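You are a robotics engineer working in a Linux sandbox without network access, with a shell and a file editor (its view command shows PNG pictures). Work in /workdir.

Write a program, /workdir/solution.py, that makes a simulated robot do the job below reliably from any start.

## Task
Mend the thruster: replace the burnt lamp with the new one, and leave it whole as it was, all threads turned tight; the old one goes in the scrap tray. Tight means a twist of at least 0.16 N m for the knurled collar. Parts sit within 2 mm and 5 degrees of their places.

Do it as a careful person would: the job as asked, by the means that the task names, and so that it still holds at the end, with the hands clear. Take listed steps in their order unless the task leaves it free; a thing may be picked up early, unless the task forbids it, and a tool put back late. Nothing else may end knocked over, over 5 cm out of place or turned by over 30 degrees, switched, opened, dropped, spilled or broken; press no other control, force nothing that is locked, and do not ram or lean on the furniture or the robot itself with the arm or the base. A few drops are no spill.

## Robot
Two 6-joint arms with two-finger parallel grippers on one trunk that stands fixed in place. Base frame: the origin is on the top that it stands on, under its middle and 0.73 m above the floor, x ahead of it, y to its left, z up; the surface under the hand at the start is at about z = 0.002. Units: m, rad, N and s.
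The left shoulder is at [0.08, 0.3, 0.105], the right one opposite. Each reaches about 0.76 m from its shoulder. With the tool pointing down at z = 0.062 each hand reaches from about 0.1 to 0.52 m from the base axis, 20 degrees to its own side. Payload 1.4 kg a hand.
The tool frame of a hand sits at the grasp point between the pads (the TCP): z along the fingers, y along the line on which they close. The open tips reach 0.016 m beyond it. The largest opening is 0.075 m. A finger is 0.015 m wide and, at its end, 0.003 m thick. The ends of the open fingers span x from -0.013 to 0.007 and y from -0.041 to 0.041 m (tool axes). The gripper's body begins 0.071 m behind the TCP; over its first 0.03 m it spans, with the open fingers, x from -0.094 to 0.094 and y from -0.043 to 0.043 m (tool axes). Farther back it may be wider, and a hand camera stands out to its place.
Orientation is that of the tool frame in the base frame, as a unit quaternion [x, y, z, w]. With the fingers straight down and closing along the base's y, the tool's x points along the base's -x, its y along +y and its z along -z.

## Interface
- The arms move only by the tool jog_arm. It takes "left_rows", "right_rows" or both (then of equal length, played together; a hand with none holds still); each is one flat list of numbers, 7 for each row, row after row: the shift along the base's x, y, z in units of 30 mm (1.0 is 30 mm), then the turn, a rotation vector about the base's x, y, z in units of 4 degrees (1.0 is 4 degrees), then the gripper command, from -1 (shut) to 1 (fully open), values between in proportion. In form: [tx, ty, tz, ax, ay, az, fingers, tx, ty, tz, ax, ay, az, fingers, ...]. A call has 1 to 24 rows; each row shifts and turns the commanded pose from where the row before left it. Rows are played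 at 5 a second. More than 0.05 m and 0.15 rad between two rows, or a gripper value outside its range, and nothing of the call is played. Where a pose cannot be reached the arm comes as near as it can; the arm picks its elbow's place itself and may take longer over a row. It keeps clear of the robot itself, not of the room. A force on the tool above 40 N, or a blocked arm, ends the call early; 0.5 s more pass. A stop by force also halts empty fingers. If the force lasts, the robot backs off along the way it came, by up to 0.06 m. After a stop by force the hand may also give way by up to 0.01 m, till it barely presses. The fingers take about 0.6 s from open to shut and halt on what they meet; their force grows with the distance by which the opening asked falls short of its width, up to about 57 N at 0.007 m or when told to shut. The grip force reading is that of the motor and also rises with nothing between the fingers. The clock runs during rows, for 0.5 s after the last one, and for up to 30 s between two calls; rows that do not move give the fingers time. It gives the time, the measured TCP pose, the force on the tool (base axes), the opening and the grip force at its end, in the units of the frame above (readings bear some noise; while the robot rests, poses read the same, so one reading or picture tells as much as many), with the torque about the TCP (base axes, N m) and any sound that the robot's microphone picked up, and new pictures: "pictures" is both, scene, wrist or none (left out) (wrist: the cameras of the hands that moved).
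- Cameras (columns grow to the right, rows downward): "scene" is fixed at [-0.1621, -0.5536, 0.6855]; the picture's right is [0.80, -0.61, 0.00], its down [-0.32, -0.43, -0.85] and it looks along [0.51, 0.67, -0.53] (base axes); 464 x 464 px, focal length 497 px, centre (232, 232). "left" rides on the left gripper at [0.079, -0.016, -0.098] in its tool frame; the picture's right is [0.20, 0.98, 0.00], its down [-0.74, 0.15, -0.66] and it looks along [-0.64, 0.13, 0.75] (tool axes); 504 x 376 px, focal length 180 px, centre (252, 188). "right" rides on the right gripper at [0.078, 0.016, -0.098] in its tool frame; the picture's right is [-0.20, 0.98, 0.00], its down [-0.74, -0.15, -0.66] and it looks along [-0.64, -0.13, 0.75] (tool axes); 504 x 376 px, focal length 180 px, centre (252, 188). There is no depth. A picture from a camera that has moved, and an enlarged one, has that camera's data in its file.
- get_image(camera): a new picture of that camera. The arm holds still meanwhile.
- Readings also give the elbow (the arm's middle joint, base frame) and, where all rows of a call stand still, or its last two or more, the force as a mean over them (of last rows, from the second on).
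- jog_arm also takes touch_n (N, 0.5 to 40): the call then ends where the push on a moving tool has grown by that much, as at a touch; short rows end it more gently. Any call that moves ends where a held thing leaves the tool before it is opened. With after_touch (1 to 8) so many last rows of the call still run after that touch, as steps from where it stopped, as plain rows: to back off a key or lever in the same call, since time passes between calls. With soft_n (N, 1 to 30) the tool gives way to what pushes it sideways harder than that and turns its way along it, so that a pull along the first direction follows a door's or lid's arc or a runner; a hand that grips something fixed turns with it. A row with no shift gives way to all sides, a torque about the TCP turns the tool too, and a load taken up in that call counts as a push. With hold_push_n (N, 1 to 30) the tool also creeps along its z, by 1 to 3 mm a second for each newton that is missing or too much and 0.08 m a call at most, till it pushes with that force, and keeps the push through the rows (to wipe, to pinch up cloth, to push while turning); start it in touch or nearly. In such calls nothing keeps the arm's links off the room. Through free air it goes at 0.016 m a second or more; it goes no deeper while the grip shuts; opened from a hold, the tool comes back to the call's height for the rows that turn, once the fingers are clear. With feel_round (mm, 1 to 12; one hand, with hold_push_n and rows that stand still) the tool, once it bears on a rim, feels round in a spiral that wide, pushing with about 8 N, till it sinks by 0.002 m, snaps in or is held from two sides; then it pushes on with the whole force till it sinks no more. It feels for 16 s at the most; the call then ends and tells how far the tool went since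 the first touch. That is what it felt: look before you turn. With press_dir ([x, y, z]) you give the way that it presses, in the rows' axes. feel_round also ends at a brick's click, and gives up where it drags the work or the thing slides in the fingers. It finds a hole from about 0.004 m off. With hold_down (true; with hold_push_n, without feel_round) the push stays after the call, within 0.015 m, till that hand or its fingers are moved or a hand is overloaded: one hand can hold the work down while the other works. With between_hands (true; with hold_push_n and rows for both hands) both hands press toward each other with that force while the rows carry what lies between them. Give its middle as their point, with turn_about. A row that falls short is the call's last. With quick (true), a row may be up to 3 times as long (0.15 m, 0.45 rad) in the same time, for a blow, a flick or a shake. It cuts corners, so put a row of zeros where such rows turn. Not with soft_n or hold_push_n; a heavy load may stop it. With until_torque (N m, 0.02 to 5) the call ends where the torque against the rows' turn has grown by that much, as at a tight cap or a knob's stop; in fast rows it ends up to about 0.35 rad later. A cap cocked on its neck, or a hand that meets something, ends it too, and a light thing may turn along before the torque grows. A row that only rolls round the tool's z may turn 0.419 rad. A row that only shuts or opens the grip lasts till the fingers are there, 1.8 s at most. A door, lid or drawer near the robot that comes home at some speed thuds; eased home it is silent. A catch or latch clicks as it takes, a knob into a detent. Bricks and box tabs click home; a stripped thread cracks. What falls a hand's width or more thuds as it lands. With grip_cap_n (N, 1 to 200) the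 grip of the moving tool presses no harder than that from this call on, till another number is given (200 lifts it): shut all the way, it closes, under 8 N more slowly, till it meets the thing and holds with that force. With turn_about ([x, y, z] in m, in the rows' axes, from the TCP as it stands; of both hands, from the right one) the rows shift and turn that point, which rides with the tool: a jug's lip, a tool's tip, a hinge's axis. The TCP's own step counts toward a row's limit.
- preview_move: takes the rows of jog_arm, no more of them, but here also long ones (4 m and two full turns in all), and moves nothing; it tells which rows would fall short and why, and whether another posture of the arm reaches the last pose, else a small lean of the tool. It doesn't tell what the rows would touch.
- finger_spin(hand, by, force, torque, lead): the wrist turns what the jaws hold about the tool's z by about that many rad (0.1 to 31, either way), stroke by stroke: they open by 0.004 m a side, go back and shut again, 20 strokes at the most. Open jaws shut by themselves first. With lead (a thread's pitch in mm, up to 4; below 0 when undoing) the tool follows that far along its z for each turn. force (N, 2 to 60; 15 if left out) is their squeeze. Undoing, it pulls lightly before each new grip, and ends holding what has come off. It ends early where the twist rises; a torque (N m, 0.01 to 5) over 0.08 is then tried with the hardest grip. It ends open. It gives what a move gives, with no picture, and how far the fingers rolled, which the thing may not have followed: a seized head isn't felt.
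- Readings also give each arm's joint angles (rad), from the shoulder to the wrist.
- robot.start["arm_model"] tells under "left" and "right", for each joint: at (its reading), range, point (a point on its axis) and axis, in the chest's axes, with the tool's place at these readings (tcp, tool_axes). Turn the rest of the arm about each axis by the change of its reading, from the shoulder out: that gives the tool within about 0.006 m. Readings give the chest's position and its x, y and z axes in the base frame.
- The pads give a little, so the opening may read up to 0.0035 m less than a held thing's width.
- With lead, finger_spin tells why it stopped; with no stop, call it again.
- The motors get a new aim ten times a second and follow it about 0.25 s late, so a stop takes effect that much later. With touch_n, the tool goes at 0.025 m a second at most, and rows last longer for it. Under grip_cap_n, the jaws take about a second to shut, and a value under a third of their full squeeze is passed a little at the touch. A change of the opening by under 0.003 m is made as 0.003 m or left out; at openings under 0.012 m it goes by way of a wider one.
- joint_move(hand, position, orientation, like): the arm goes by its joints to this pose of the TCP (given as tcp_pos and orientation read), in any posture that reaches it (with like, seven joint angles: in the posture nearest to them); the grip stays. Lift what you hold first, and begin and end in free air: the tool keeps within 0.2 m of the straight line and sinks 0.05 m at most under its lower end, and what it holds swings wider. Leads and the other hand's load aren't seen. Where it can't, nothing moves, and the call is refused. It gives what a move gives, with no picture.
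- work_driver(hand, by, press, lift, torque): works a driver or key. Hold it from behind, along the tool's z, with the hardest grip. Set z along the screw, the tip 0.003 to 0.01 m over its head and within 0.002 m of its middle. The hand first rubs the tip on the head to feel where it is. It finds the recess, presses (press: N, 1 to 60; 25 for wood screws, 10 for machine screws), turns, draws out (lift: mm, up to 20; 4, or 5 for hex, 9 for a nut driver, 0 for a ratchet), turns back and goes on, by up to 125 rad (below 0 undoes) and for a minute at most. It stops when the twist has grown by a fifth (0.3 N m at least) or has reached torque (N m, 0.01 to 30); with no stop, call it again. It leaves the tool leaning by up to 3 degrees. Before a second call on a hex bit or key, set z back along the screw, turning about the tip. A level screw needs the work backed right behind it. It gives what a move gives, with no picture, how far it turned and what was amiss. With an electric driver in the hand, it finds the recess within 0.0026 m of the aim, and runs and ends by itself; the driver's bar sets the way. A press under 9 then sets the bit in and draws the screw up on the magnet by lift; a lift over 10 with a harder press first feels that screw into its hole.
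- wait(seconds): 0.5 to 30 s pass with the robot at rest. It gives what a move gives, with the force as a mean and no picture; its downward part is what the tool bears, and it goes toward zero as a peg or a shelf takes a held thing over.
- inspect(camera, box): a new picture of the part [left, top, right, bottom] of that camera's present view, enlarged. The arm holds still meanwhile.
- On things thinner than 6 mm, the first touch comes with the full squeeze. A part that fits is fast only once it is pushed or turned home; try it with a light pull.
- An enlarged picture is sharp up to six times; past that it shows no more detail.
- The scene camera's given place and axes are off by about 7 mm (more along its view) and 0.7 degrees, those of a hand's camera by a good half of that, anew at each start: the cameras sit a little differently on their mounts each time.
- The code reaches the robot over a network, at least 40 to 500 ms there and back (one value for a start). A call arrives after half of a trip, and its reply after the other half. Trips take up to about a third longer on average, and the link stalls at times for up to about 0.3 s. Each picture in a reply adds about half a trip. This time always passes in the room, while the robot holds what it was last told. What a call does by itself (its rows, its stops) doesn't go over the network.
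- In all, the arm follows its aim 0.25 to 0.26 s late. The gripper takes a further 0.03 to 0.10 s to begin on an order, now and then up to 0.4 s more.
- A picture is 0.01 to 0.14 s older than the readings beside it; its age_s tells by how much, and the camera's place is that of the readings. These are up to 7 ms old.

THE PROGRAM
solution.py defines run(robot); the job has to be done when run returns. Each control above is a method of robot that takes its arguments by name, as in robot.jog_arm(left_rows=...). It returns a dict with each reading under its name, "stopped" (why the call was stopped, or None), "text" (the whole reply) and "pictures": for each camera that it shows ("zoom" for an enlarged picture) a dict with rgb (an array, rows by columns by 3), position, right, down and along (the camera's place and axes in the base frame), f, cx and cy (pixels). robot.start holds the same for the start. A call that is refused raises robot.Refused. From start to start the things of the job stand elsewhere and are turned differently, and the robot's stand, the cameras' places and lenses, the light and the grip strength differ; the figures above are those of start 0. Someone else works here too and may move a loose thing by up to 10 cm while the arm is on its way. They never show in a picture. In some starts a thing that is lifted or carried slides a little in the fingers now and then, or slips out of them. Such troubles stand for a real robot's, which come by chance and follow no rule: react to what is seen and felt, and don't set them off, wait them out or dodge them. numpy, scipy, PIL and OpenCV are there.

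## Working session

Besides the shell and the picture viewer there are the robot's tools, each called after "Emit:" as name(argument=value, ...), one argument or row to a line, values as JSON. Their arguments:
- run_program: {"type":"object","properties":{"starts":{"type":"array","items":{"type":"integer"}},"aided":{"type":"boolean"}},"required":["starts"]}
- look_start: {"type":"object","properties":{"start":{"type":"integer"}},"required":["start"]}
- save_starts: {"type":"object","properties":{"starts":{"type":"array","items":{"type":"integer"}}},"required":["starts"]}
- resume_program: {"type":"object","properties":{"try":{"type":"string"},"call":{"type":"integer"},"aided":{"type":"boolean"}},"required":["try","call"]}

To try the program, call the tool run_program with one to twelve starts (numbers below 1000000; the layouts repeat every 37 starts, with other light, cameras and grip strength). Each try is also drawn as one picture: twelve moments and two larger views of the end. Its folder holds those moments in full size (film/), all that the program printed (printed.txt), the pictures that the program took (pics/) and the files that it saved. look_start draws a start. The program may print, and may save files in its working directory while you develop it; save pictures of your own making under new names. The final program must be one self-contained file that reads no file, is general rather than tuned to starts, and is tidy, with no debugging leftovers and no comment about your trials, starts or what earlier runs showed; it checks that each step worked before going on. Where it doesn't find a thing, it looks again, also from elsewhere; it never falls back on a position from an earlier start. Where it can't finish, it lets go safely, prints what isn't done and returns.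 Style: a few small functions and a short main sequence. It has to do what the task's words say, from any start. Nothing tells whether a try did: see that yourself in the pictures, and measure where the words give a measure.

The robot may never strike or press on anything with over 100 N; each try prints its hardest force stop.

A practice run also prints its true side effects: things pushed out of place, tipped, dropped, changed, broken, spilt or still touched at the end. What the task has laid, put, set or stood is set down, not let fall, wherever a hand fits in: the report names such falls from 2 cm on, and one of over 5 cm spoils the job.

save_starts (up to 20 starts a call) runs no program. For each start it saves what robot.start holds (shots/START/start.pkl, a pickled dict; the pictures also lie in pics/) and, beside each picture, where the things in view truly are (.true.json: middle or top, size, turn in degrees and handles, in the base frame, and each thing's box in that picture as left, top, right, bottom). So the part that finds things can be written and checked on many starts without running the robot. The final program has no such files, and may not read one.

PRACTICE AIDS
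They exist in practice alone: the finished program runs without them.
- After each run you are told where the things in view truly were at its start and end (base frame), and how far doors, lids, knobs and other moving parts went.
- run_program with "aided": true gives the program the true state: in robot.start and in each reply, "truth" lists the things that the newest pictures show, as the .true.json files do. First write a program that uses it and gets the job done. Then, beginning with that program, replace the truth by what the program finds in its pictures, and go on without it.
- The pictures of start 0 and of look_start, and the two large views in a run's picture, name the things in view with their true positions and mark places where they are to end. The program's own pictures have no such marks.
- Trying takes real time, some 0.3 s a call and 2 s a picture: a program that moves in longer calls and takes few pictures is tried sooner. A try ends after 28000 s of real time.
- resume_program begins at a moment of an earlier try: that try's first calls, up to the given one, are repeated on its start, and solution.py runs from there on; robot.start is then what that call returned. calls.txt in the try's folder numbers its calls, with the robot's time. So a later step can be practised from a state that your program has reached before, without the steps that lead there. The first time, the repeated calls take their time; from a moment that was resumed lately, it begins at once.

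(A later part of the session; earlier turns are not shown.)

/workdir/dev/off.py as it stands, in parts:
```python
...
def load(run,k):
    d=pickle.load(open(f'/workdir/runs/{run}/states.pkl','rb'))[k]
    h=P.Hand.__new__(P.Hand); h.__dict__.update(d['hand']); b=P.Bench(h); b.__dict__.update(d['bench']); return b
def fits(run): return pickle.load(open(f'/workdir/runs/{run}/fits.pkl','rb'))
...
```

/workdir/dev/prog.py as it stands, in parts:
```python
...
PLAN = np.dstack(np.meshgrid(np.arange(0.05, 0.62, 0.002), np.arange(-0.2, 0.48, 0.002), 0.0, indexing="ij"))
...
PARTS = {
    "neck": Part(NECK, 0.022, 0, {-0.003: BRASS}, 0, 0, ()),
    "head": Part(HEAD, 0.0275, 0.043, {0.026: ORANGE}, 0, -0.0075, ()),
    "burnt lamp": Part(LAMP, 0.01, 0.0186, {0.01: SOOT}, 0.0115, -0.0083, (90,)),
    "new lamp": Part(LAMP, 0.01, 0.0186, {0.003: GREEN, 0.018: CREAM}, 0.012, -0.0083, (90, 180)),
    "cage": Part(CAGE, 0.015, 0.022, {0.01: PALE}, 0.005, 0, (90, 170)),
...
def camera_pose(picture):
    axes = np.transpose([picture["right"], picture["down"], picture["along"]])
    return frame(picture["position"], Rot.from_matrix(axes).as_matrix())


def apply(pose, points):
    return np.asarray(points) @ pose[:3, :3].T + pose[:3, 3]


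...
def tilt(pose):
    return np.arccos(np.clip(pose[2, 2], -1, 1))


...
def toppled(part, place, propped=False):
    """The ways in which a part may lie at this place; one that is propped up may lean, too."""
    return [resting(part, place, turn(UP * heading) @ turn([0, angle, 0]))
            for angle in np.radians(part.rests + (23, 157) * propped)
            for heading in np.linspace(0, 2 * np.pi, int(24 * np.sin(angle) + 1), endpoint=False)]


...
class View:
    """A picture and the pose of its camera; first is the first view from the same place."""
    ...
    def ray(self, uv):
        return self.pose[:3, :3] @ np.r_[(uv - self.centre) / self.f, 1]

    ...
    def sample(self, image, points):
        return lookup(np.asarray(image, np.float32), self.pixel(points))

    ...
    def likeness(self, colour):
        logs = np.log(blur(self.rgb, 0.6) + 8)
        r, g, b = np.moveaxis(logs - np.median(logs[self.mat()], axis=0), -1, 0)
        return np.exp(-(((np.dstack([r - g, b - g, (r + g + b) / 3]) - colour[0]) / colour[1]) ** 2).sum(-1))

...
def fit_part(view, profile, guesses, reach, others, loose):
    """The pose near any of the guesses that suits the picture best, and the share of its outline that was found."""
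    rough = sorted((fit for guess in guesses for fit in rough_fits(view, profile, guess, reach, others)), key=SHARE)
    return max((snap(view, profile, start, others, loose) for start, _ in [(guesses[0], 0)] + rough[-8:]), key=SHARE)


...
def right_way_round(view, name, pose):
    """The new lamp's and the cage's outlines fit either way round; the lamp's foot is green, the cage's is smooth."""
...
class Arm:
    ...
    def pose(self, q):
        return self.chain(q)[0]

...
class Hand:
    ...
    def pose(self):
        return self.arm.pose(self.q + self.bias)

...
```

View /workdir/dev/m.png

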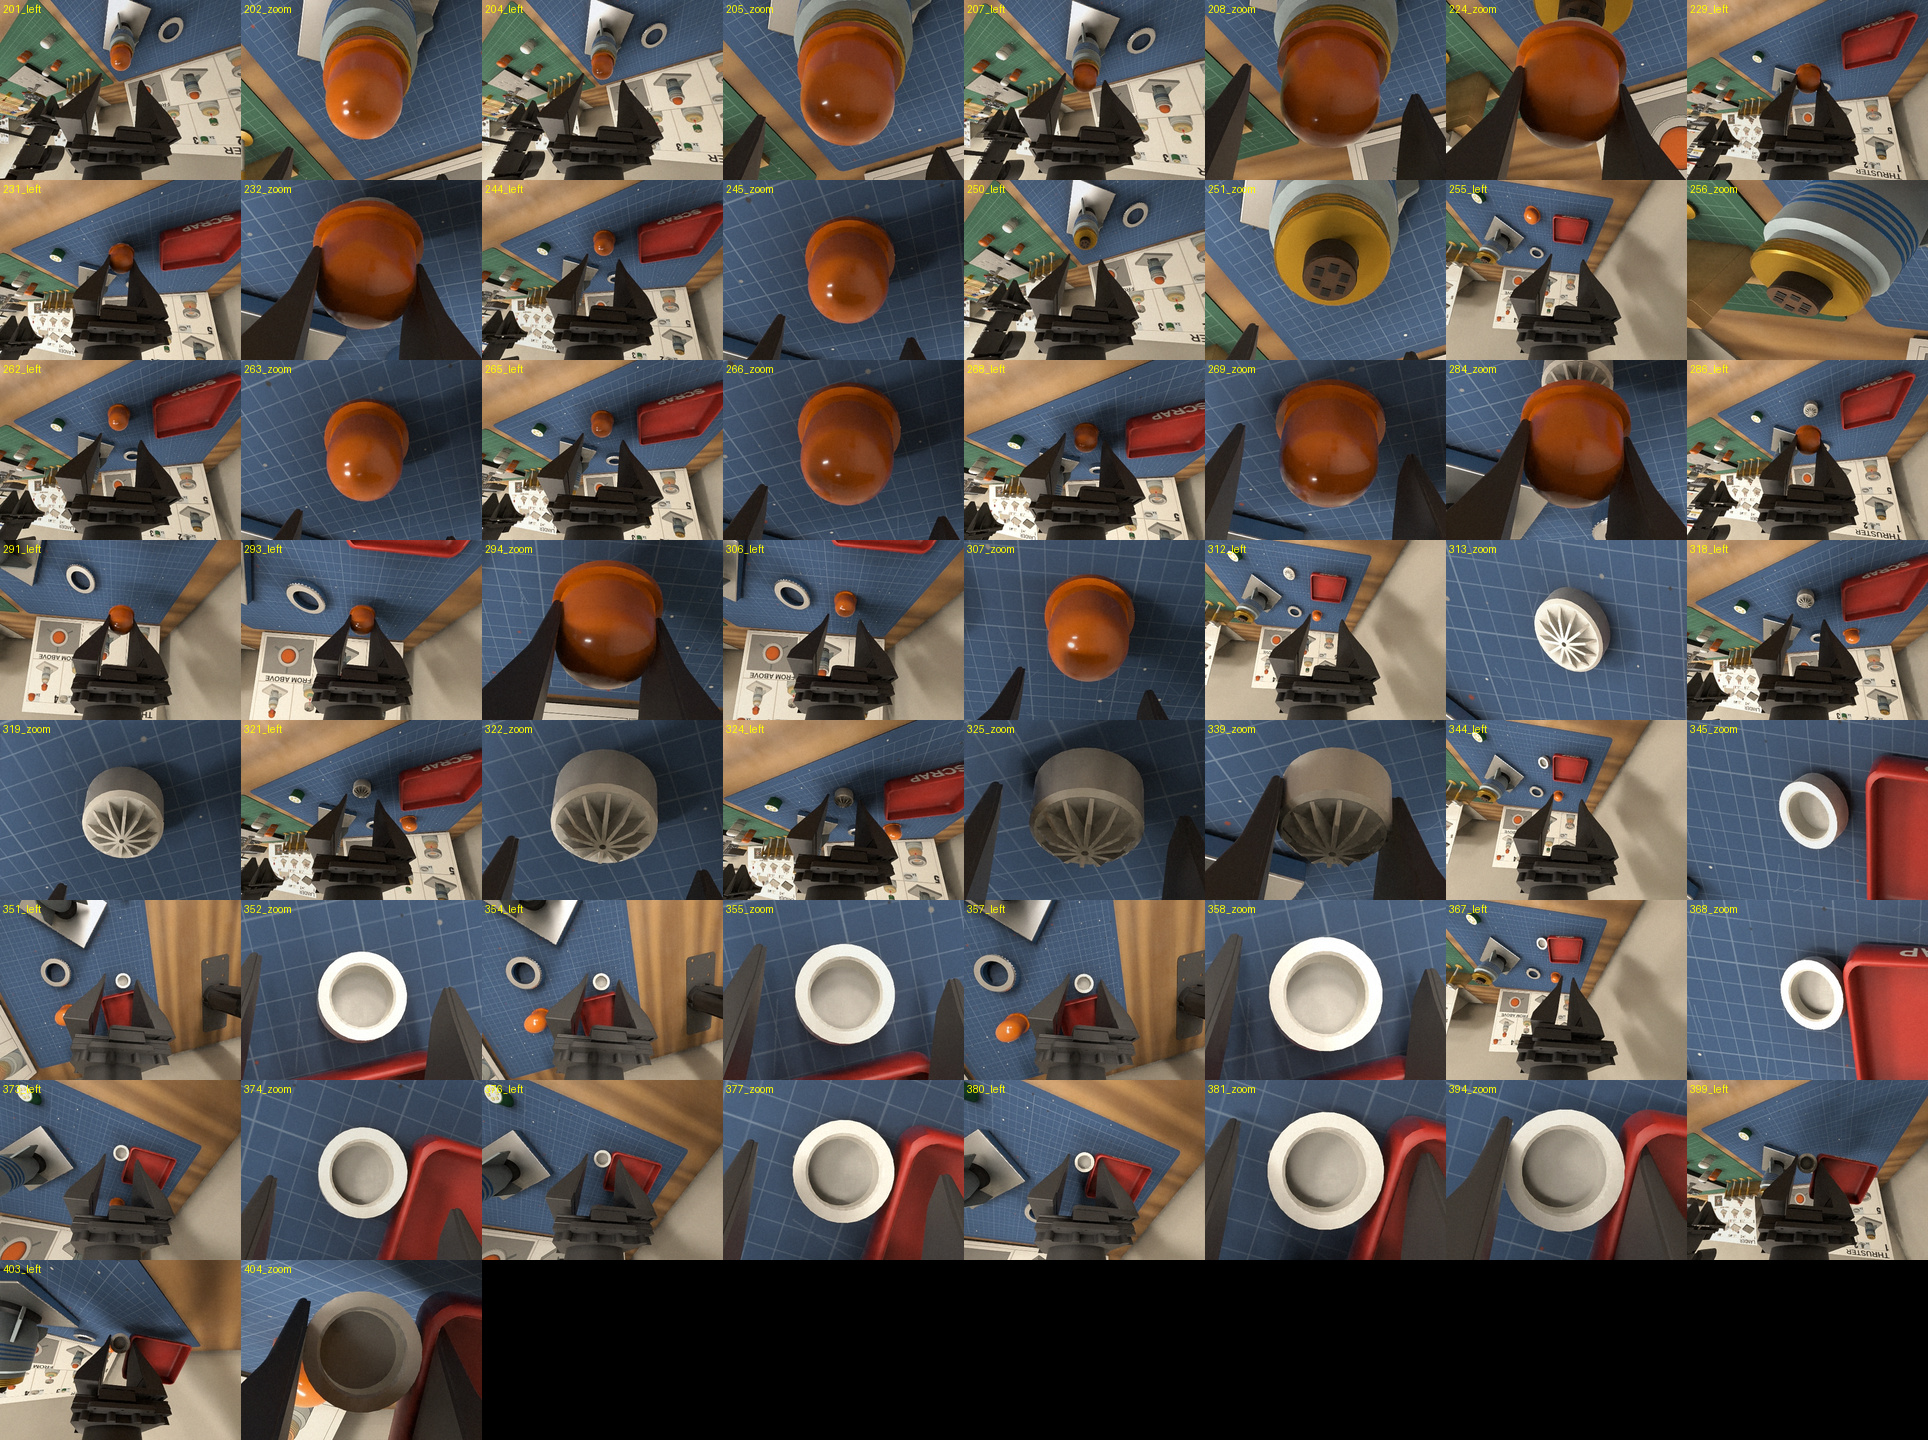

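View /workdir/dev/m2.png

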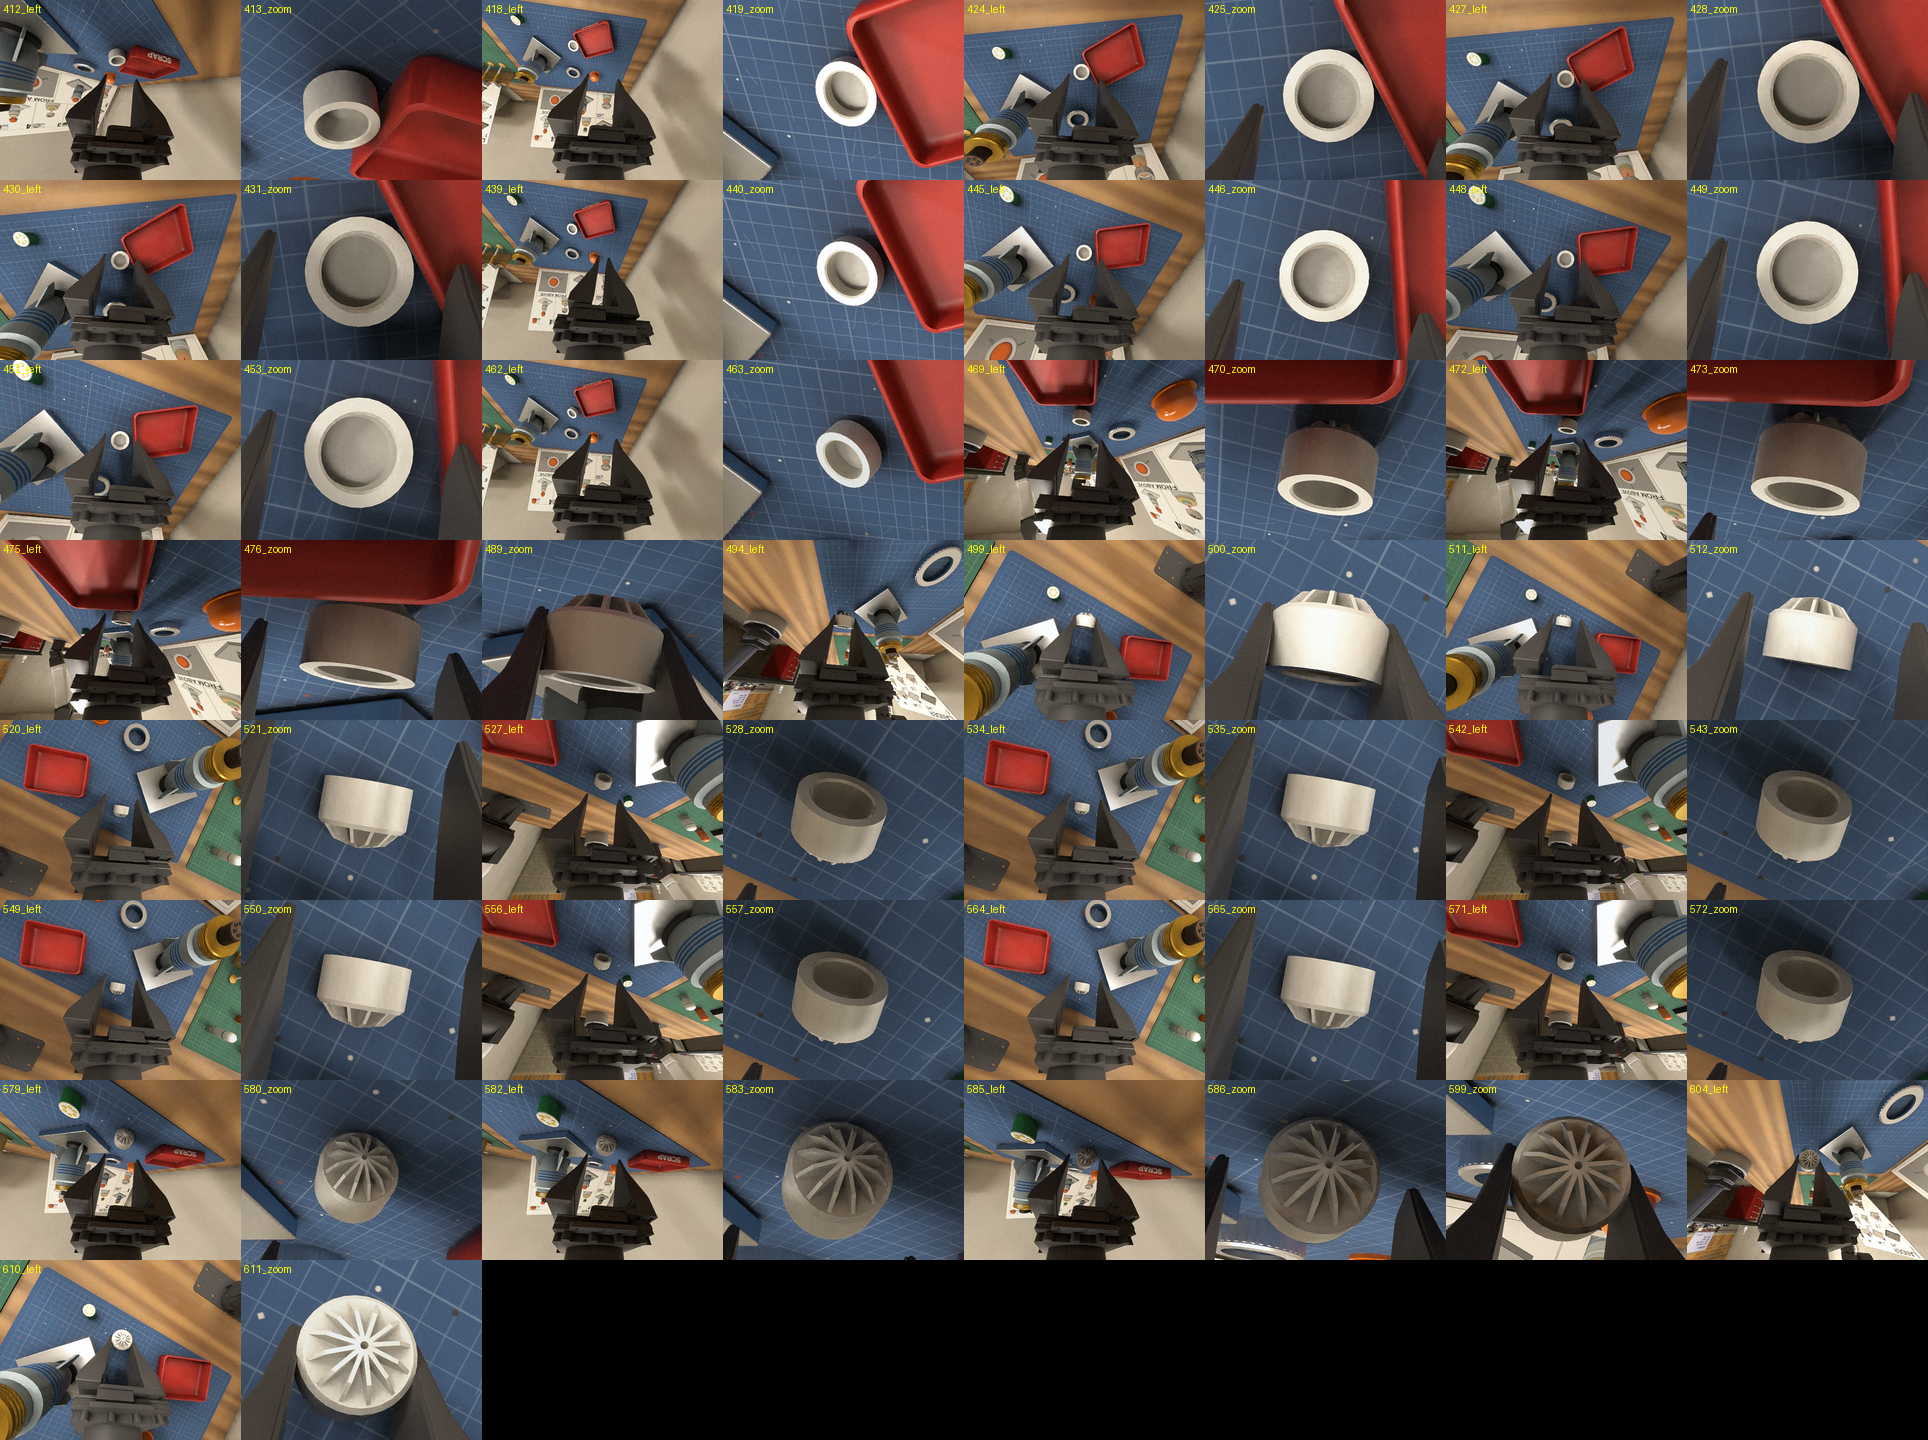

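```bash
cd /workdir && cat dev/wrap.py && ls dev | tail -30 && ls runs | tail -50 | tr '\n' ' '
```

```text
"""dev-only: runs prog with logging"""
import sys, pickle, time, copy, functools, numpy as np
sys.path.insert(0,'/workdir/dev')
import prog as P
np.set_printoptions(precision=1,suppress=True,linewidth=250)
KNOWN={}; F=None; LOG=[]; LOOKS=[]; S=type('S',(),dict(drops=0,dropped=None,n=0,truth=None,bench=None,last=None,states={},trace=None))
def out(*a): print(f'[{S.n}]',*a,file=F,flush=True)
def mm(p): return np.round(np.asarray(p)*1e3,1)
def truth(*names):
    return ' '.join(f"{t['name']}{t['centre']}y{t['yaw']:.0f}t{t['tilt']}" for t in S.truth or [] if 'centre' in t and any(n in t['name'] for n in names))
def tname(n): return {'new lamp':'lamp','neck':'body'}.get(n,n)
class Spy:
    def __init__(s,robot): s.robot=robot; s.start=robot.start; s.Refused=robot.Refused; S.truth=robot.start.get('truth')
    def __getattr__(s,name):
        def call(**kw):
            b=S.bench
            if name=='jog_arm' and S.drops and b and b.held and b.hand.held_width and b.held in S.which and 'until_torque' not in kw and not(b.held=='collar' and 'collar' in b.stack):
                n=len(kw['left_rows'])//7; hit=np.nonzero(S.rng.random(n)<S.p)[0]
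                if len(hit):
                    S.drops-=1; j=2*(b.hand.width+.008)/.075-1
                    kw['left_rows']=kw['left_rows'][:7*hit[0]+7]+[0,0,0,0,0,0,j]*2+[0,0,0,0,0,0,-1]*5
                    kw['left_rows']=kw['left_rows'][-7*24:]
                    r=s.robot.jog_arm(**kw); S.n+=1; out('  !! DROP',b.held,'from',mm(r['left_tcp_pos']),'neck',mm(b.place('neck')),r['left_width']); S.dropped=b.held; return r
            r=getattr(s.robot,name)(**kw); S.n+=1; S.last=r
            if name=='preview_move':
                if 'fall short' in r['text']: out('  !! preview',r['text'][:150])
                return r
            if r.get('truth'): S.truth=r['truth']; KNOWN.update({t['name']:t for t in S.truth if 'centre' in t})
            S.elbow=max(getattr(S,'elbow',0),r.get('left_elbow',[0,0])[1])
            ex=[l for l in r['text'].split('\n') if l and not l.startswith(('t:','left_','right_','chest','left joints allow','right joints allow','head pan','truth')) and 'times; it has' not in l and not l.startswith(('hardest press','stops so far')) and l!='taken']
            if ex or r['stopped']: out(f'  !! {name}:',r['stopped'] or '',*ex, 'w',r['left_width'])
            if S.trace is not None and name=='jog_arm': S.trace.append(r)
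            return r
        return call
def hook(owner,name):
    def deco(f):
        orig=getattr(owner,name); setattr(owner,name,lambda *a,**k:f(orig,*a,**k))
    return deco
@hook(P,'fit_part')
def _(o,view,profile,guesses,reach,others,loose):
    T,sc=o(view,profile,guesses,reach,others,loose); b=S.bench; guess=guesses[0]
    LOG.append(dict(n=S.n,name=S.name,view=view,guess=guess,guesses=guesses,reach=reach,others=others,loose=loose,T=T,sc=sc,held=b.held,tool=b.hand.pose,width=b.hand.width,truth=S.truth))
    extra=''
    if b.held==S.name: H=np.linalg.inv(b.hand.pose)@T; extra=f'hold{mm(H[:3,3])}{np.degrees(np.arcsin(H[:2,2]))}'
    out(f'   fit {S.name} {mm(T[:3,3])}',f'd{mm(T[:3,3]-guess[:3,3])}' if len(guesses)==1 else f'x{len(guesses)}',f'tilt{np.degrees(P.tilt(T)):.0f}@{np.degrees(np.arctan2(T[1,2],T[0,2])):.0f}' if loose else '',f'sc{sc:.2f}',extra); return T,sc
@hook(P,'right_way_round')
def _(o,view,name,pose):
    r=o(view,name,pose)
    if r is not pose: out('   !! flipped')
    return r
@hook(P,'set_down')
def _(o,b,place,spin,lean=None):
    out('   set_down',mm(place),round(np.degrees(spin)),lean and round(np.degrees(lean))); return o(b,place,spin,lean)
@hook(P,'grasp_across')
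def _(o,b,name):
    g=o(b,name); out('   grasp across',mm(g[:3,3]),'z',g[:3,2].round(2),'ease',mm(b.ease(g)),truth(tname(name))); return g
@hook(P.Bench,'measure')
def _(o,b,name,*a,**k): S.name=name; return o(b,name,*a,**k)
@hook(P.Hand,'look')
def _(o,h):
    before=h.pose; v=o(h); d=P.gap(before,h.pose); LOOKS.append(dict(n=S.n,view=v,truth=S.truth,q=h.q,bias=h.bias,origin=h.origin))
    if not v.sure or np.abs(d[:3]).max()>0.004: out('   look',v.sure,mm(d[:3]),np.degrees(d[3:]),'bias',np.degrees(h.bias))
    return v
@hook(P.Hand,'find_eye')
def _(o,h,s): e=o(h,s); out('   eye',None if e is None else mm(e-P.CAMERA_AT)); return e
@hook(P,'tray_in')
def _(o,v): e=o(v); out('   tray',None if e is None else mm(e)); return e
@hook(P.Bench,'best_spin')
def _(o,b,p):
    s=o(b,p)
    if p[2]<0.05: out('   spin',round(np.degrees(s)),'at',mm(p),'ease',mm(b.ease(b.hand.stance(p+P.UP*.005,s))))
    return s
@hook(P.Hand,'steer')
def _(o,h,pose,*a,**k):
    S.trace=[]; left=o(h,pose,*a,**k); tr,S.trace=S.trace,None; t=[]
    for r in tr[-12:]:
        e=mm(h.arm.pose(h.arm.joints(P.frame(r['left_tcp_pos'],P.Rot.from_quat(r['left_orientation']).as_matrix()),h.q)+h.bias)[:3,3]-pose[:3,3]); t.append(f"({e[0]},{e[1]},{e[2]}|{r['left_force'][2]:.0f})")
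    out('   steer',len(tr),'left',mm(left),*t); return left
@hook(P.Hand,'settle')
def _(o,h,pose,*a,**k):
    S.trace=[]; first=mm(h.pose[:3,3]-pose[:3,3]); o(h,pose,*a,**k); tr,S.trace=S.trace,None; t=[]
    if len(tr)<5: return
    for r in tr:
        e=mm(h.arm.pose(h.arm.joints(P.frame(r['left_tcp_pos'],P.Rot.from_quat(r['left_orientation']).as_matrix()),h.q)+h.bias)[:3,3]-pose[:3,3]); t.append(f"({e[0]},{e[1]},{e[2]}|{r['left_force'][2]:.0f})")
    out('   settle',len(tr),first,*t,np.degrees(P.gap(h.pose,pose)[3:]))
@hook(P,'nip_up')
def _(o,b,span,idle,tw):
    S.trace=[]; ok=o(b,span,idle,tw); tr,S.trace=S.trace,None
    out('   nip',ok,'idle',round(idle,2),*[r['left_ft_torque'][2] for r in tr],truth('collar','body')); return ok
for fn in('shut_on','let_go'):
    @hook(P,fn)
    def _(o,b,*a,fn=fn,**k):
        name=b.held or a[0]; T=b.hand.torque; o(b,*a,**k); out(f'  {fn} {name} w{b.hand.width} T{T}',truth(tname(name),*(['body'] if name=='collar' else [])))
def state(b):
    return dict(n=S.n,bench={k:copy.deepcopy(v) for k,v in b.__dict__.items() if k!='hand'},hand={k:copy.deepcopy(v) for k,v in b.hand.__dict__.items() if k!='robot'})
def topple(b,name,times=1,twist=0):
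    """dev only: lays a part on its side (or upside down) and forgets it"""
    h=b.hand; part=P.PARTS[name]; out('TOPPLE',name,times)
    for k in range(times):
        T=b.at[name]; axis=T[:3,2]; mid=b.place(name)+axis*min(part.profile[:,1].max()/2,.012); mid[2]=max(mid[2],.014)
        gs=[h.stance(mid,s,l)@P.frame([.012*max(-l,0),0,.005]) for s in np.radians(range(-120,121,10)) for l in np.radians([-40,40])]
        ups=np.array([h.stance(mid,0,l)[2,:3] for l in np.radians([-40,40])])
        g=max((g for g in gs if abs(axis@g[:3,1])<.1),key=lambda g:200*min(b.ease(g),.008)-min(ups@g[:3,:3].T@axis))
        out('   dev grasp ease',mm(b.ease(g)))
        P.close_in(b,name,g); P.shut_on(b,name); P.lift(b)
        lean=max(np.radians([-40,40]),key=lambda l:P.tilt(h.stance(mid,0,l)@b.hold))
        if name in('dome','collar') and k==0: lean*=1.2 if name=='collar' else 1.05
        sp=b.free_spots(); sp=sp[::len(sp)//40+1]
        last=k==times-1
        lay=lambda p,s:b.carrying(P.resting(part,p,(h.stance(p,s,lean)@b.hold)[:3,:3])[:3,3],s,lean)
        spins=np.radians([twist] if last and twist is not None and lean>0 else [-90,90])
        p,s=max(((p,s) for p in sp for s in spins),key=lambda x:10*min(b.ease(lay(*x)),.01)+(0 if last else min(b.ease(h.stance(x[0]+P.UP*.008,x[1],-np.clip(lean,-.69,.69))),.01)))
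        P.hover(b,p); P.set_down(b,p,s,lean)
        if name not in b.at: b.search(name)
    out('TOPPLED',truth(tname(name))); b.lose(name)
@hook(P.Bench,'search')
def _(o,b,name):
    try: o(b,name)
    finally:
        if getattr(S,'first_truth',None): S.first_truth(b)
        out('  !! searched',name,mm(b.place(name)) if name in b.at else None,round(np.degrees(P.tilt(b.at[name]))) if name in b.at else '',truth(tname(name)))
@hook(P.Bench,'search_thruster')
def _(o,b):
    try: o(b)
    finally: out('  !! searched thruster',mm(b.place('neck')),truth('body'))
FULL={'collar':'knurled collar','dome':'thruster dome','cage':'vane cage','new lamp':'lamp','burnt lamp':'burnt lamp'}
def drop_trials(b,names,radii=(.03,.08),spread=np.pi):
    """dev only: lets parts fall beside the thruster and has the program fetch them"""
    h=b.hand; gone=set(); rng=np.random.default_rng()
    for k,name in enumerate(names):
        if name in gone: continue
        def let_fall(b):
            o=b.place('neck')[:2]-h.shoulder; a=np.arctan2(o[1],o[0])+rng.uniform(-spread,spread); r=rng.uniform(*radii); p=b.place('neck')*[1,1,0]+[r*np.cos(a),r*np.sin(a),P.TRAVEL_Z]
            h.travel(h.stance(p)); b.held=None; h.grip(h.width+.013); b.lose(name); KNOWN.pop(FULL[name],None)
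        try:
            P.carry(b,name,let_fall); S.states[20+k]=state(b); out('DROPPED',20+k,name); n0=S.n; first=[]
            def first_truth(b):
                t=KNOWN.get(FULL[name]); body=KNOWN['thruster body']
                if t and not first: first.append(f"r{P.apart(t['centre'],body['centre'])*1e3:.0f} {t['centre']} t{t['tilt']}")
            S.first_truth=first_truth
            try: P.carry(b,name,P.park); res='ok'
            except (P.Trouble,P.Missed) as e:
                res=f'FAIL {e}'; gone.add(name)
                if b.held: h.grip(h.width+.013); b.held=None
                h.move(h.overhead(h.pose),.012)
            first_truth(b); t=KNOWN.get(FULL[name],{}); body=KNOWN['thruster body']
            out('TRIAL',20+k,name,*first,'->',res,f'calls {n0}+{S.n-n0}','end tilt',t.get('tilt'),'body',body['centre'][:2],body['yaw'],body['tilt'])
        except (P.Trouble,P.Missed) as e: out('TRIAL setup failed',name,e); return
        finally: S.first_truth=None
def shove(b):
    """dev only: pretends that the thruster stood elsewhere"""
    a=np.random.default_rng().uniform(0,6.28); b.move_thruster(b.place('neck')+.04*np.array([np.cos(a),np.sin(a),0])); out('SHOVED')
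def run(robot,resume=None,stop=None,then=None,before={},drops=0,p=1/150,which=tuple(P.PARTS)):
    """resume=(run folder, step number)"""
    global F
    S.drops,S.p,S.which,S.rng=drops,p,which,np.random.default_rng()
    F=open('trace.txt','w'); spy=Spy(robot); t0=time.time(); steps=list(P.STEPS); first=0; LOG.clear(); LOOKS.clear(); KNOWN.clear(); S.n=0; S.states={}; S.elbow=0
    def staged(i,st):
        def go(b,*a):
            S.bench=b; S.states[i]=state(b); out(f'STEP {i}',st[0],f'real {time.time()-t0:.0f}s',truth('body'))
            if i in before: before[i](b); S.states[i+10]=state(b); out(f'STEP {i+10}')
            return st[1](b,*a)
        return (st[0],go,*st[2:])
    Bench,Hand=P.Bench,P.Hand
    if resume:
        first=resume[1]%10 if resume[1]<20 else 4; d=pickle.load(open(f'/workdir/runs/{resume[0]}/states.pkl','rb'))[resume[1]]; S.n=d['n']
        h=Hand.__new__(Hand); h.held_width=0; h.__dict__.update(d['hand']); h.robot=spy; h.arm.used=np.array([1,1,0,1,1,1,1],bool); h.read(robot.start)
        b=Bench(h); b.__dict__.update(d['bench']); P.Hand=lambda r:h; P.Bench=lambda h:b; S.bench=b
    P.STEPS=[staged(i,s) for i,s in enumerate(steps)][first:stop]
    try:
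        if then: then(S.bench)
        else: P.run(spy)
        out('END',f'real {time.time()-t0:.0f}s','elbow',S.elbow,'corner',mm(S.bench.corners()),truth('body','lamp','cage','dome','collar','tray'))
    finally:
        P.STEPS=steps; P.Bench,P.Hand=Bench,Hand
        pickle.dump(S.states,open('states.pkl','wb')); pickle.dump(LOG,open('fits.pkl','wb')); pickle.dump(LOOKS,open('looks.pkl','wb'))
t11.py
t12.py
t13.py
t14.py
t15.py
t16.py
t17.py
t18.py
t19.py
t2.py
t20.py
t21.py
t22.py
t23.py
t24.py
t25.py
t26.py
t27.py
t3.py
t4.py
t5.py
t6.py
t7.py
t8.py
t9.py
tips.py
tp.py
tr.py
views.pkl
wrap.py
054_start14 055_start1 055_start11 055_start17 055_start24 055_start31 055_start6 056_start1 057_start1 057_start24 057_start6 057_start9 058_start12 058_start17 058_start18 058_start2 058_start21 058_start29 058_start34 058_start5 059_start257 059_start258 059_start259 059_start260 059_start261 059_start262 059_start263 059_start264 059_start265 059_start266 059_start267 059_start268 060_start269 060_start270 060_start272 060_start273 060_start274 060_start275 060_start278 060_start279 060_start281 061_start282 061_start284 061_start285 061_start286 061_start287 061_start289 061_start290 061_start291 061_start292 
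```

```bash
cd /workdir && cat > dev/t28.py <<'E'
import sys,json,glob,numpy as np; sys.path.insert(0,'/workdir/dev')
import prog as P
from PIL import Image
d='runs/061_start287/pics/'
part=P.PARTS['cage']
for n in (463,470,473,476,512,521,528,535,543,550,565,580,583):
    j=json.load(open(f'{d}{n}_zoom.json')); j['rgb']=np.array(Image.open(f'{d}{n}_zoom.png').convert('RGB'))
    v=P.View(j,P.camera_pose(j)); r=v.ray(v.size/2.); e=v.pose[:3,3]; p=e+r*(0.017-e[2])/r[2]; p[2]=P.MAT_Z
    G=P.toppled(part,p)
    T,s=P.fit_part(v,part.profile,G,0.012,[],True)
    sight=T[:3,3]-e; R=P.right_way_round(v,'cage',T)
    mid=P.apply(T,P.UP*.007)-e
    ends=np.array([0,part.profile[:,1].max()]); near=np.linalg.norm(P.apply(T,np.outer(ends,P.UP))-e,axis=1).argmin(); nr=P.apply(T,P.UP*ends[near])-e
    print(n,round(s,2),'cos foot',round(sight@T[:3,2]/np.linalg.norm(sight),2),'near',round(nr@T[:3,2]/np.linalg.norm(nr),2),'axis',R[:3,2].round(2))
E
python3 dev/t28.py; cat > dev/t29.py <<'E'
import sys,glob,pickle,numpy as np; sys.path.insert(0,'/workdir/dev')
import prog as P
for f in sorted(glob.glob('runs/05[0-8]*/fits.pkl')+glob.glob('runs/04*/fits.pkl')):
    try: L=pickle.load(open(f,'rb'))
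    except Exception as e: continue
    for x in L:
        if x['name'] in('cage','new lamp') and x['held']!=x['name'] and x['sc']>.45 and P.tilt(x['T'])>.5:
            v,T=x['view'],x['T']; e=v.pose[:3,3]; s=T[:3,3]-e; c=s@T[:3,2]/np.linalg.norm(s)
            if abs(c)<.4: print(f.split('/')[1],x['n'],x['name'],round(x['sc'],2),round(c,2),'flip' if P.right_way_round(v,x['name'],T) is not T else '',len(x['guesses']))
E
timeout 500 python3 dev/t29.py | tail -60
```

```text
463 0.75 cos foot 0.71 near 0.71 axis [ 0.01  0.23 -0.97]
470 0.7 cos foot 0.38 near 0.38 axis [-0.02  0.22 -0.98]
473 0.71 cos foot 0.31 near 0.31 axis [-0.02  0.22 -0.98]
476 0.37 cos foot 0.25 near 0.25 axis [ 0.02  0.15 -0.99]
512 0.75 cos foot 0.0 near 0.0 axis [-0.94 -0.35  0.01]
521 0.74 cos foot -0.05 near 0.03 axis [ 0.94  0.34 -0.03]
528 0.85 cos foot -0.56 near -0.49 axis [-0.94 -0.35  0.02]
535 0.78 cos foot -0.06 near 0.02 axis [ 0.94  0.34 -0.03]
543 0.88 cos foot -0.56 near -0.49 axis [-0.94 -0.35  0.02]
550 0.73 cos foot -0.07 near 0.01 axis [ 0.94  0.34 -0.03]
565 0.81 cos foot -0.06 near 0.02 axis [ 0.94  0.34 -0.03]
580 0.81 cos foot -0.87 near -0.84 axis [-0.94 -0.34  0.  ]
583 0.8 cos foot -0.9 near -0.88 axis [-0.94 -0.34  0.01]
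055_start17 572 cage 0.61 0.23  1
055_start17 911 cage 0.64 -0.0  85
055_start17 926 cage 0.47 -0.0  30
055_start17 927 cage 0.67 -0.0  85
055_start17 934 cage 0.47 -0.03 flip 30
055_start17 935 cage 0.63 0.0  85
055_start17 959 cage 0.51 -0.05 flip 1
055_start17 959 cage 0.7 0.0  85
055_start17 961 cage 0.72 -0.0  30
055_start17 966 cage 0.65 0.0 flip 85
055_start17 968 cage 0.65 0.0  85
055_start17 978 cage 0.51 0.0  30
055_start17 989 cage 0.66 -0.02 flip 30
055_start17 994 cage 0.57 -0.05 flip 85
055_start17 995 cage 0.57 -0.03 flip 30
055_start24 448 cage 0.67 0.0  85
055_start24 449 cage 0.66 0.0  85
055_start24 668 new lamp 0.46 0.38  26
055_start24 817 new lamp 0.48 -0.03  81
055_start24 897 new lamp 0.48 0.02 flip 81
055_start24 936 new lamp 0.56 0.0 flip 81
055_start24 983 new lamp 0.48 -0.01 flip 81
055_start24 994 new lamp 0.54 0.36  26
055_start31 441 cage 0.48 -0.04 flip 85
055_start31 446 cage 0.58 0.0  30
055_start31 447 cage 0.6 -0.04 flip 85
055_start31 452 cage 0.69 -0.0  85
055_start31 460 cage 0.72 -0.03 flip 85
055_start31 464 cage 0.6 0.0  85
055_start31 497 cage 0.51 -0.04 flip 85
055_start31 503 cage 0.47 -0.04 flip 85
055_start31 508 cage 0.69 0.0  85
055_start31 510 cage 0.59 -0.03 flip 30
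055_start31 516 cage 0.66 -0.04 flip 85
055_start31 528 cage 0.66 -0.0  85
055_start31 529 cage 0.63 -0.0  30
055_start31 534 cage 0.73 0.0  85
055_start31 535 cage 0.66 0.0  85
055_start31 540 cage 0.6 -0.0  30
055_start31 545 cage 0.75 0.0  30
055_start31 546 cage 0.73 -0.0  85
057_start1 449 cage 0.65 -0.0  30
057_start1 450 cage 0.63 -0.0  85
057_start1 476 cage 0.62 -0.0  30
057_start1 477 cage 0.71 0.0  85
057_start1 479 cage 0.63 0.0  65
057_start1 498 cage 0.52 -0.04 flip 85
057_start1 499 cage 0.46 -0.04 flip 85
057_start1 504 cage 0.5 0.0  30
057_start1 505 cage 0.71 0.0  85
057_start1 506 cage 0.5 -0.02 flip 30
057_start6 470 cage 0.67 -0.0  85
057_start9 417 cage 0.48 -0.05 flip 1
057_start9 417 cage 0.66 0.0  85
057_start9 477 cage 0.49 -0.05 flip 85
057_start9 478 cage 0.75 -0.0  30
057_start9 493 cage 0.68 0.0  85
057_start9 494 cage 0.76 -0.0  30
057_start9 523 cage 0.71 0.0  85
057_start9 553 cage 0.7 0.0  85
```

```bash
cd /workdir && python3 - <<'E'
import json,glob,collections
c=collections.Counter()
for f in glob.glob('shots/*/pics/*scene*.true.json')+glob.glob('shots/*/*scene*.true.json'):
    j=json.load(open(f)); L=j if isinstance(j,list) else j.get('things',j)
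    for t in L:
        if 'scrap' in t['name']: c[(t['name'],str(t.get('size')))]+=1
print(c)
E
cat > dev/t30.py <<'E'
import sys,glob,pickle,numpy as np,cv2; sys.path.insert(0,'/workdir/dev')
import prog as P
np.set_printoptions(precision=1,suppress=True)
for f in sorted(glob.glob('runs/058*/looks.pkl')):
    L=pickle.load(open(f,'rb')); row=[]
    for x in L[:6]:
        v=x['view']; red=v.sample(v.likeness(P.RED),P.PLAN+P.UP*.013)>.3
        for blob in cv2.findContours(red.astype(np.uint8),cv2.RETR_EXTERNAL,cv2.CHAIN_APPROX_NONE)[0]:
            (c,r),sides,a=cv2.minAreaRect(blob)
            if 0.072<min(sides)*.002<.125 and .092<max(sides)*.002<.145:
                b=cv2.boxPoints(cv2.minAreaRect(blob))[:,::-1]; e=max(b[1]-b[0],b[2]-b[1],key=np.linalg.norm)
                row.append(f"({P.PLAN[round(r),round(c)][:2]*1e3} {min(sides)*2:.0f}x{max(sides)*2:.0f} {np.degrees(np.arctan2(e[1],e[0]))%180:.0f})")
    t=[t for x in L for t in x['truth'] or [] if t['name']=='scrap tray'][0]
    print(f.split('/')[1],t['centre'],t['yaw'],*row)
    print('      ',[l.strip() for l in open(f[:-9]+'trace.txt') if 'tray [' in l][-1:], [l.strip()[:70] for l in open(f[:-9]+'trace.txt') if 'let_go burnt' in l][-1:])
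E
python3 dev/t30.py
```

```text
Counter({('scrap', '[0.094, 0.074]'): 36, ('scrap tray', '[0.1, 0.08, 0.022]'): 35})
058_start12 [0.311, 0.001, 0.013] 94.0 ([314.  -8.] 85x114 93) ([314.  -6.] 86x111 94) ([314.  -6.] 87x109 94) ([312.  -6.] 82x109 94) ([312.  -4.] 80x112 94)
       ['[277]    tray [314.   -6.    6.5]'] ['[291]   let_go burnt lamp w0.0317 T-0.01 burnt lamp[0.313, -0.003, 0.0']
058_start17 [0.2, 0.383, 0.013] -90.0 ([210. 382.] 82x104 90) ([212. 384.] 80x116 90)
       ['[276]    tray [214.  380.    6.5]'] ['[288]   let_go burnt lamp w0.0319 T0.01 burnt lamp[0.205, 0.384, 0.016']
058_start18 [0.271, 0.199, 0.013] 11.0 ([274. 196.] 81x105 11) ([274. 196.] 83x106 11) ([274. 196.] 82x108 11)
       ['[419]    tray [274.  194.    6.5]'] ['[431]   let_go burnt lamp w0.032 T-0.02 burnt lamp[0.274, 0.198, 0.016']
058_start2 [0.3, 0.283, 0.013] -90.0 ([314. 280.] 86x102 90) ([314. 282.] 86x100 90) ([314. 284.] 88x102 90) ([314. 282.] 78x104 90) ([310. 284.] 82x110 90)
       ['[479]    tray [314.  282.    6.5]'] ['[491]   let_go burnt lamp w0.032 T0.0 burnt lamp[0.304, 0.286, 0.016]y']
058_start21 [0.3, 0.283, 0.013] -90.0 ([302. 280.] 86x102 90) ([302. 282.] 86x100 90) ([302. 284.] 86x106 90) ([298. 284.] 82x110 90)
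       ['[280]    tray [302.  282.    6.5]'] ['[294]   let_go burnt lamp w0.0319 T0.01 burnt lamp[0.301, 0.285, 0.016']
058_start29 [0.25, 0.283, 0.013] -90.0 ([254. 292.] 82x102 90) ([252. 292.] 84x102 90) ([252. 294.] 80x112 90)
       ['[275]    tray [254.  292.    6.5]'] ['[287]   let_go burnt lamp w0.032 T0.02 burnt lamp[0.254, 0.284, 0.016]']
058_start34 [0.25, 0.333, 0.013] -90.0 ([242. 332.] 82x102 90) ([242. 332.] 82x102 90) ([240. 332.] 80x110 90)
       ['[282]    tray [244.  328.    6.5]'] ['[294]   let_go burnt lamp w0.0319 T-0.01 burnt lamp[0.253, 0.331, 0.01']
058_start5 [0.233, 0.076, 0.013] -4.0 ([224.  70.] 88x104 176) ([226.  70.] 85x104 176) ([220.  70.] 89x107 175)
       ['[273]    tray [226.   70.    6.5]'] ['[284]   let_go burnt lamp w0.032 T0.0 burnt lamp[0.236, 0.074, 0.016]y']
```

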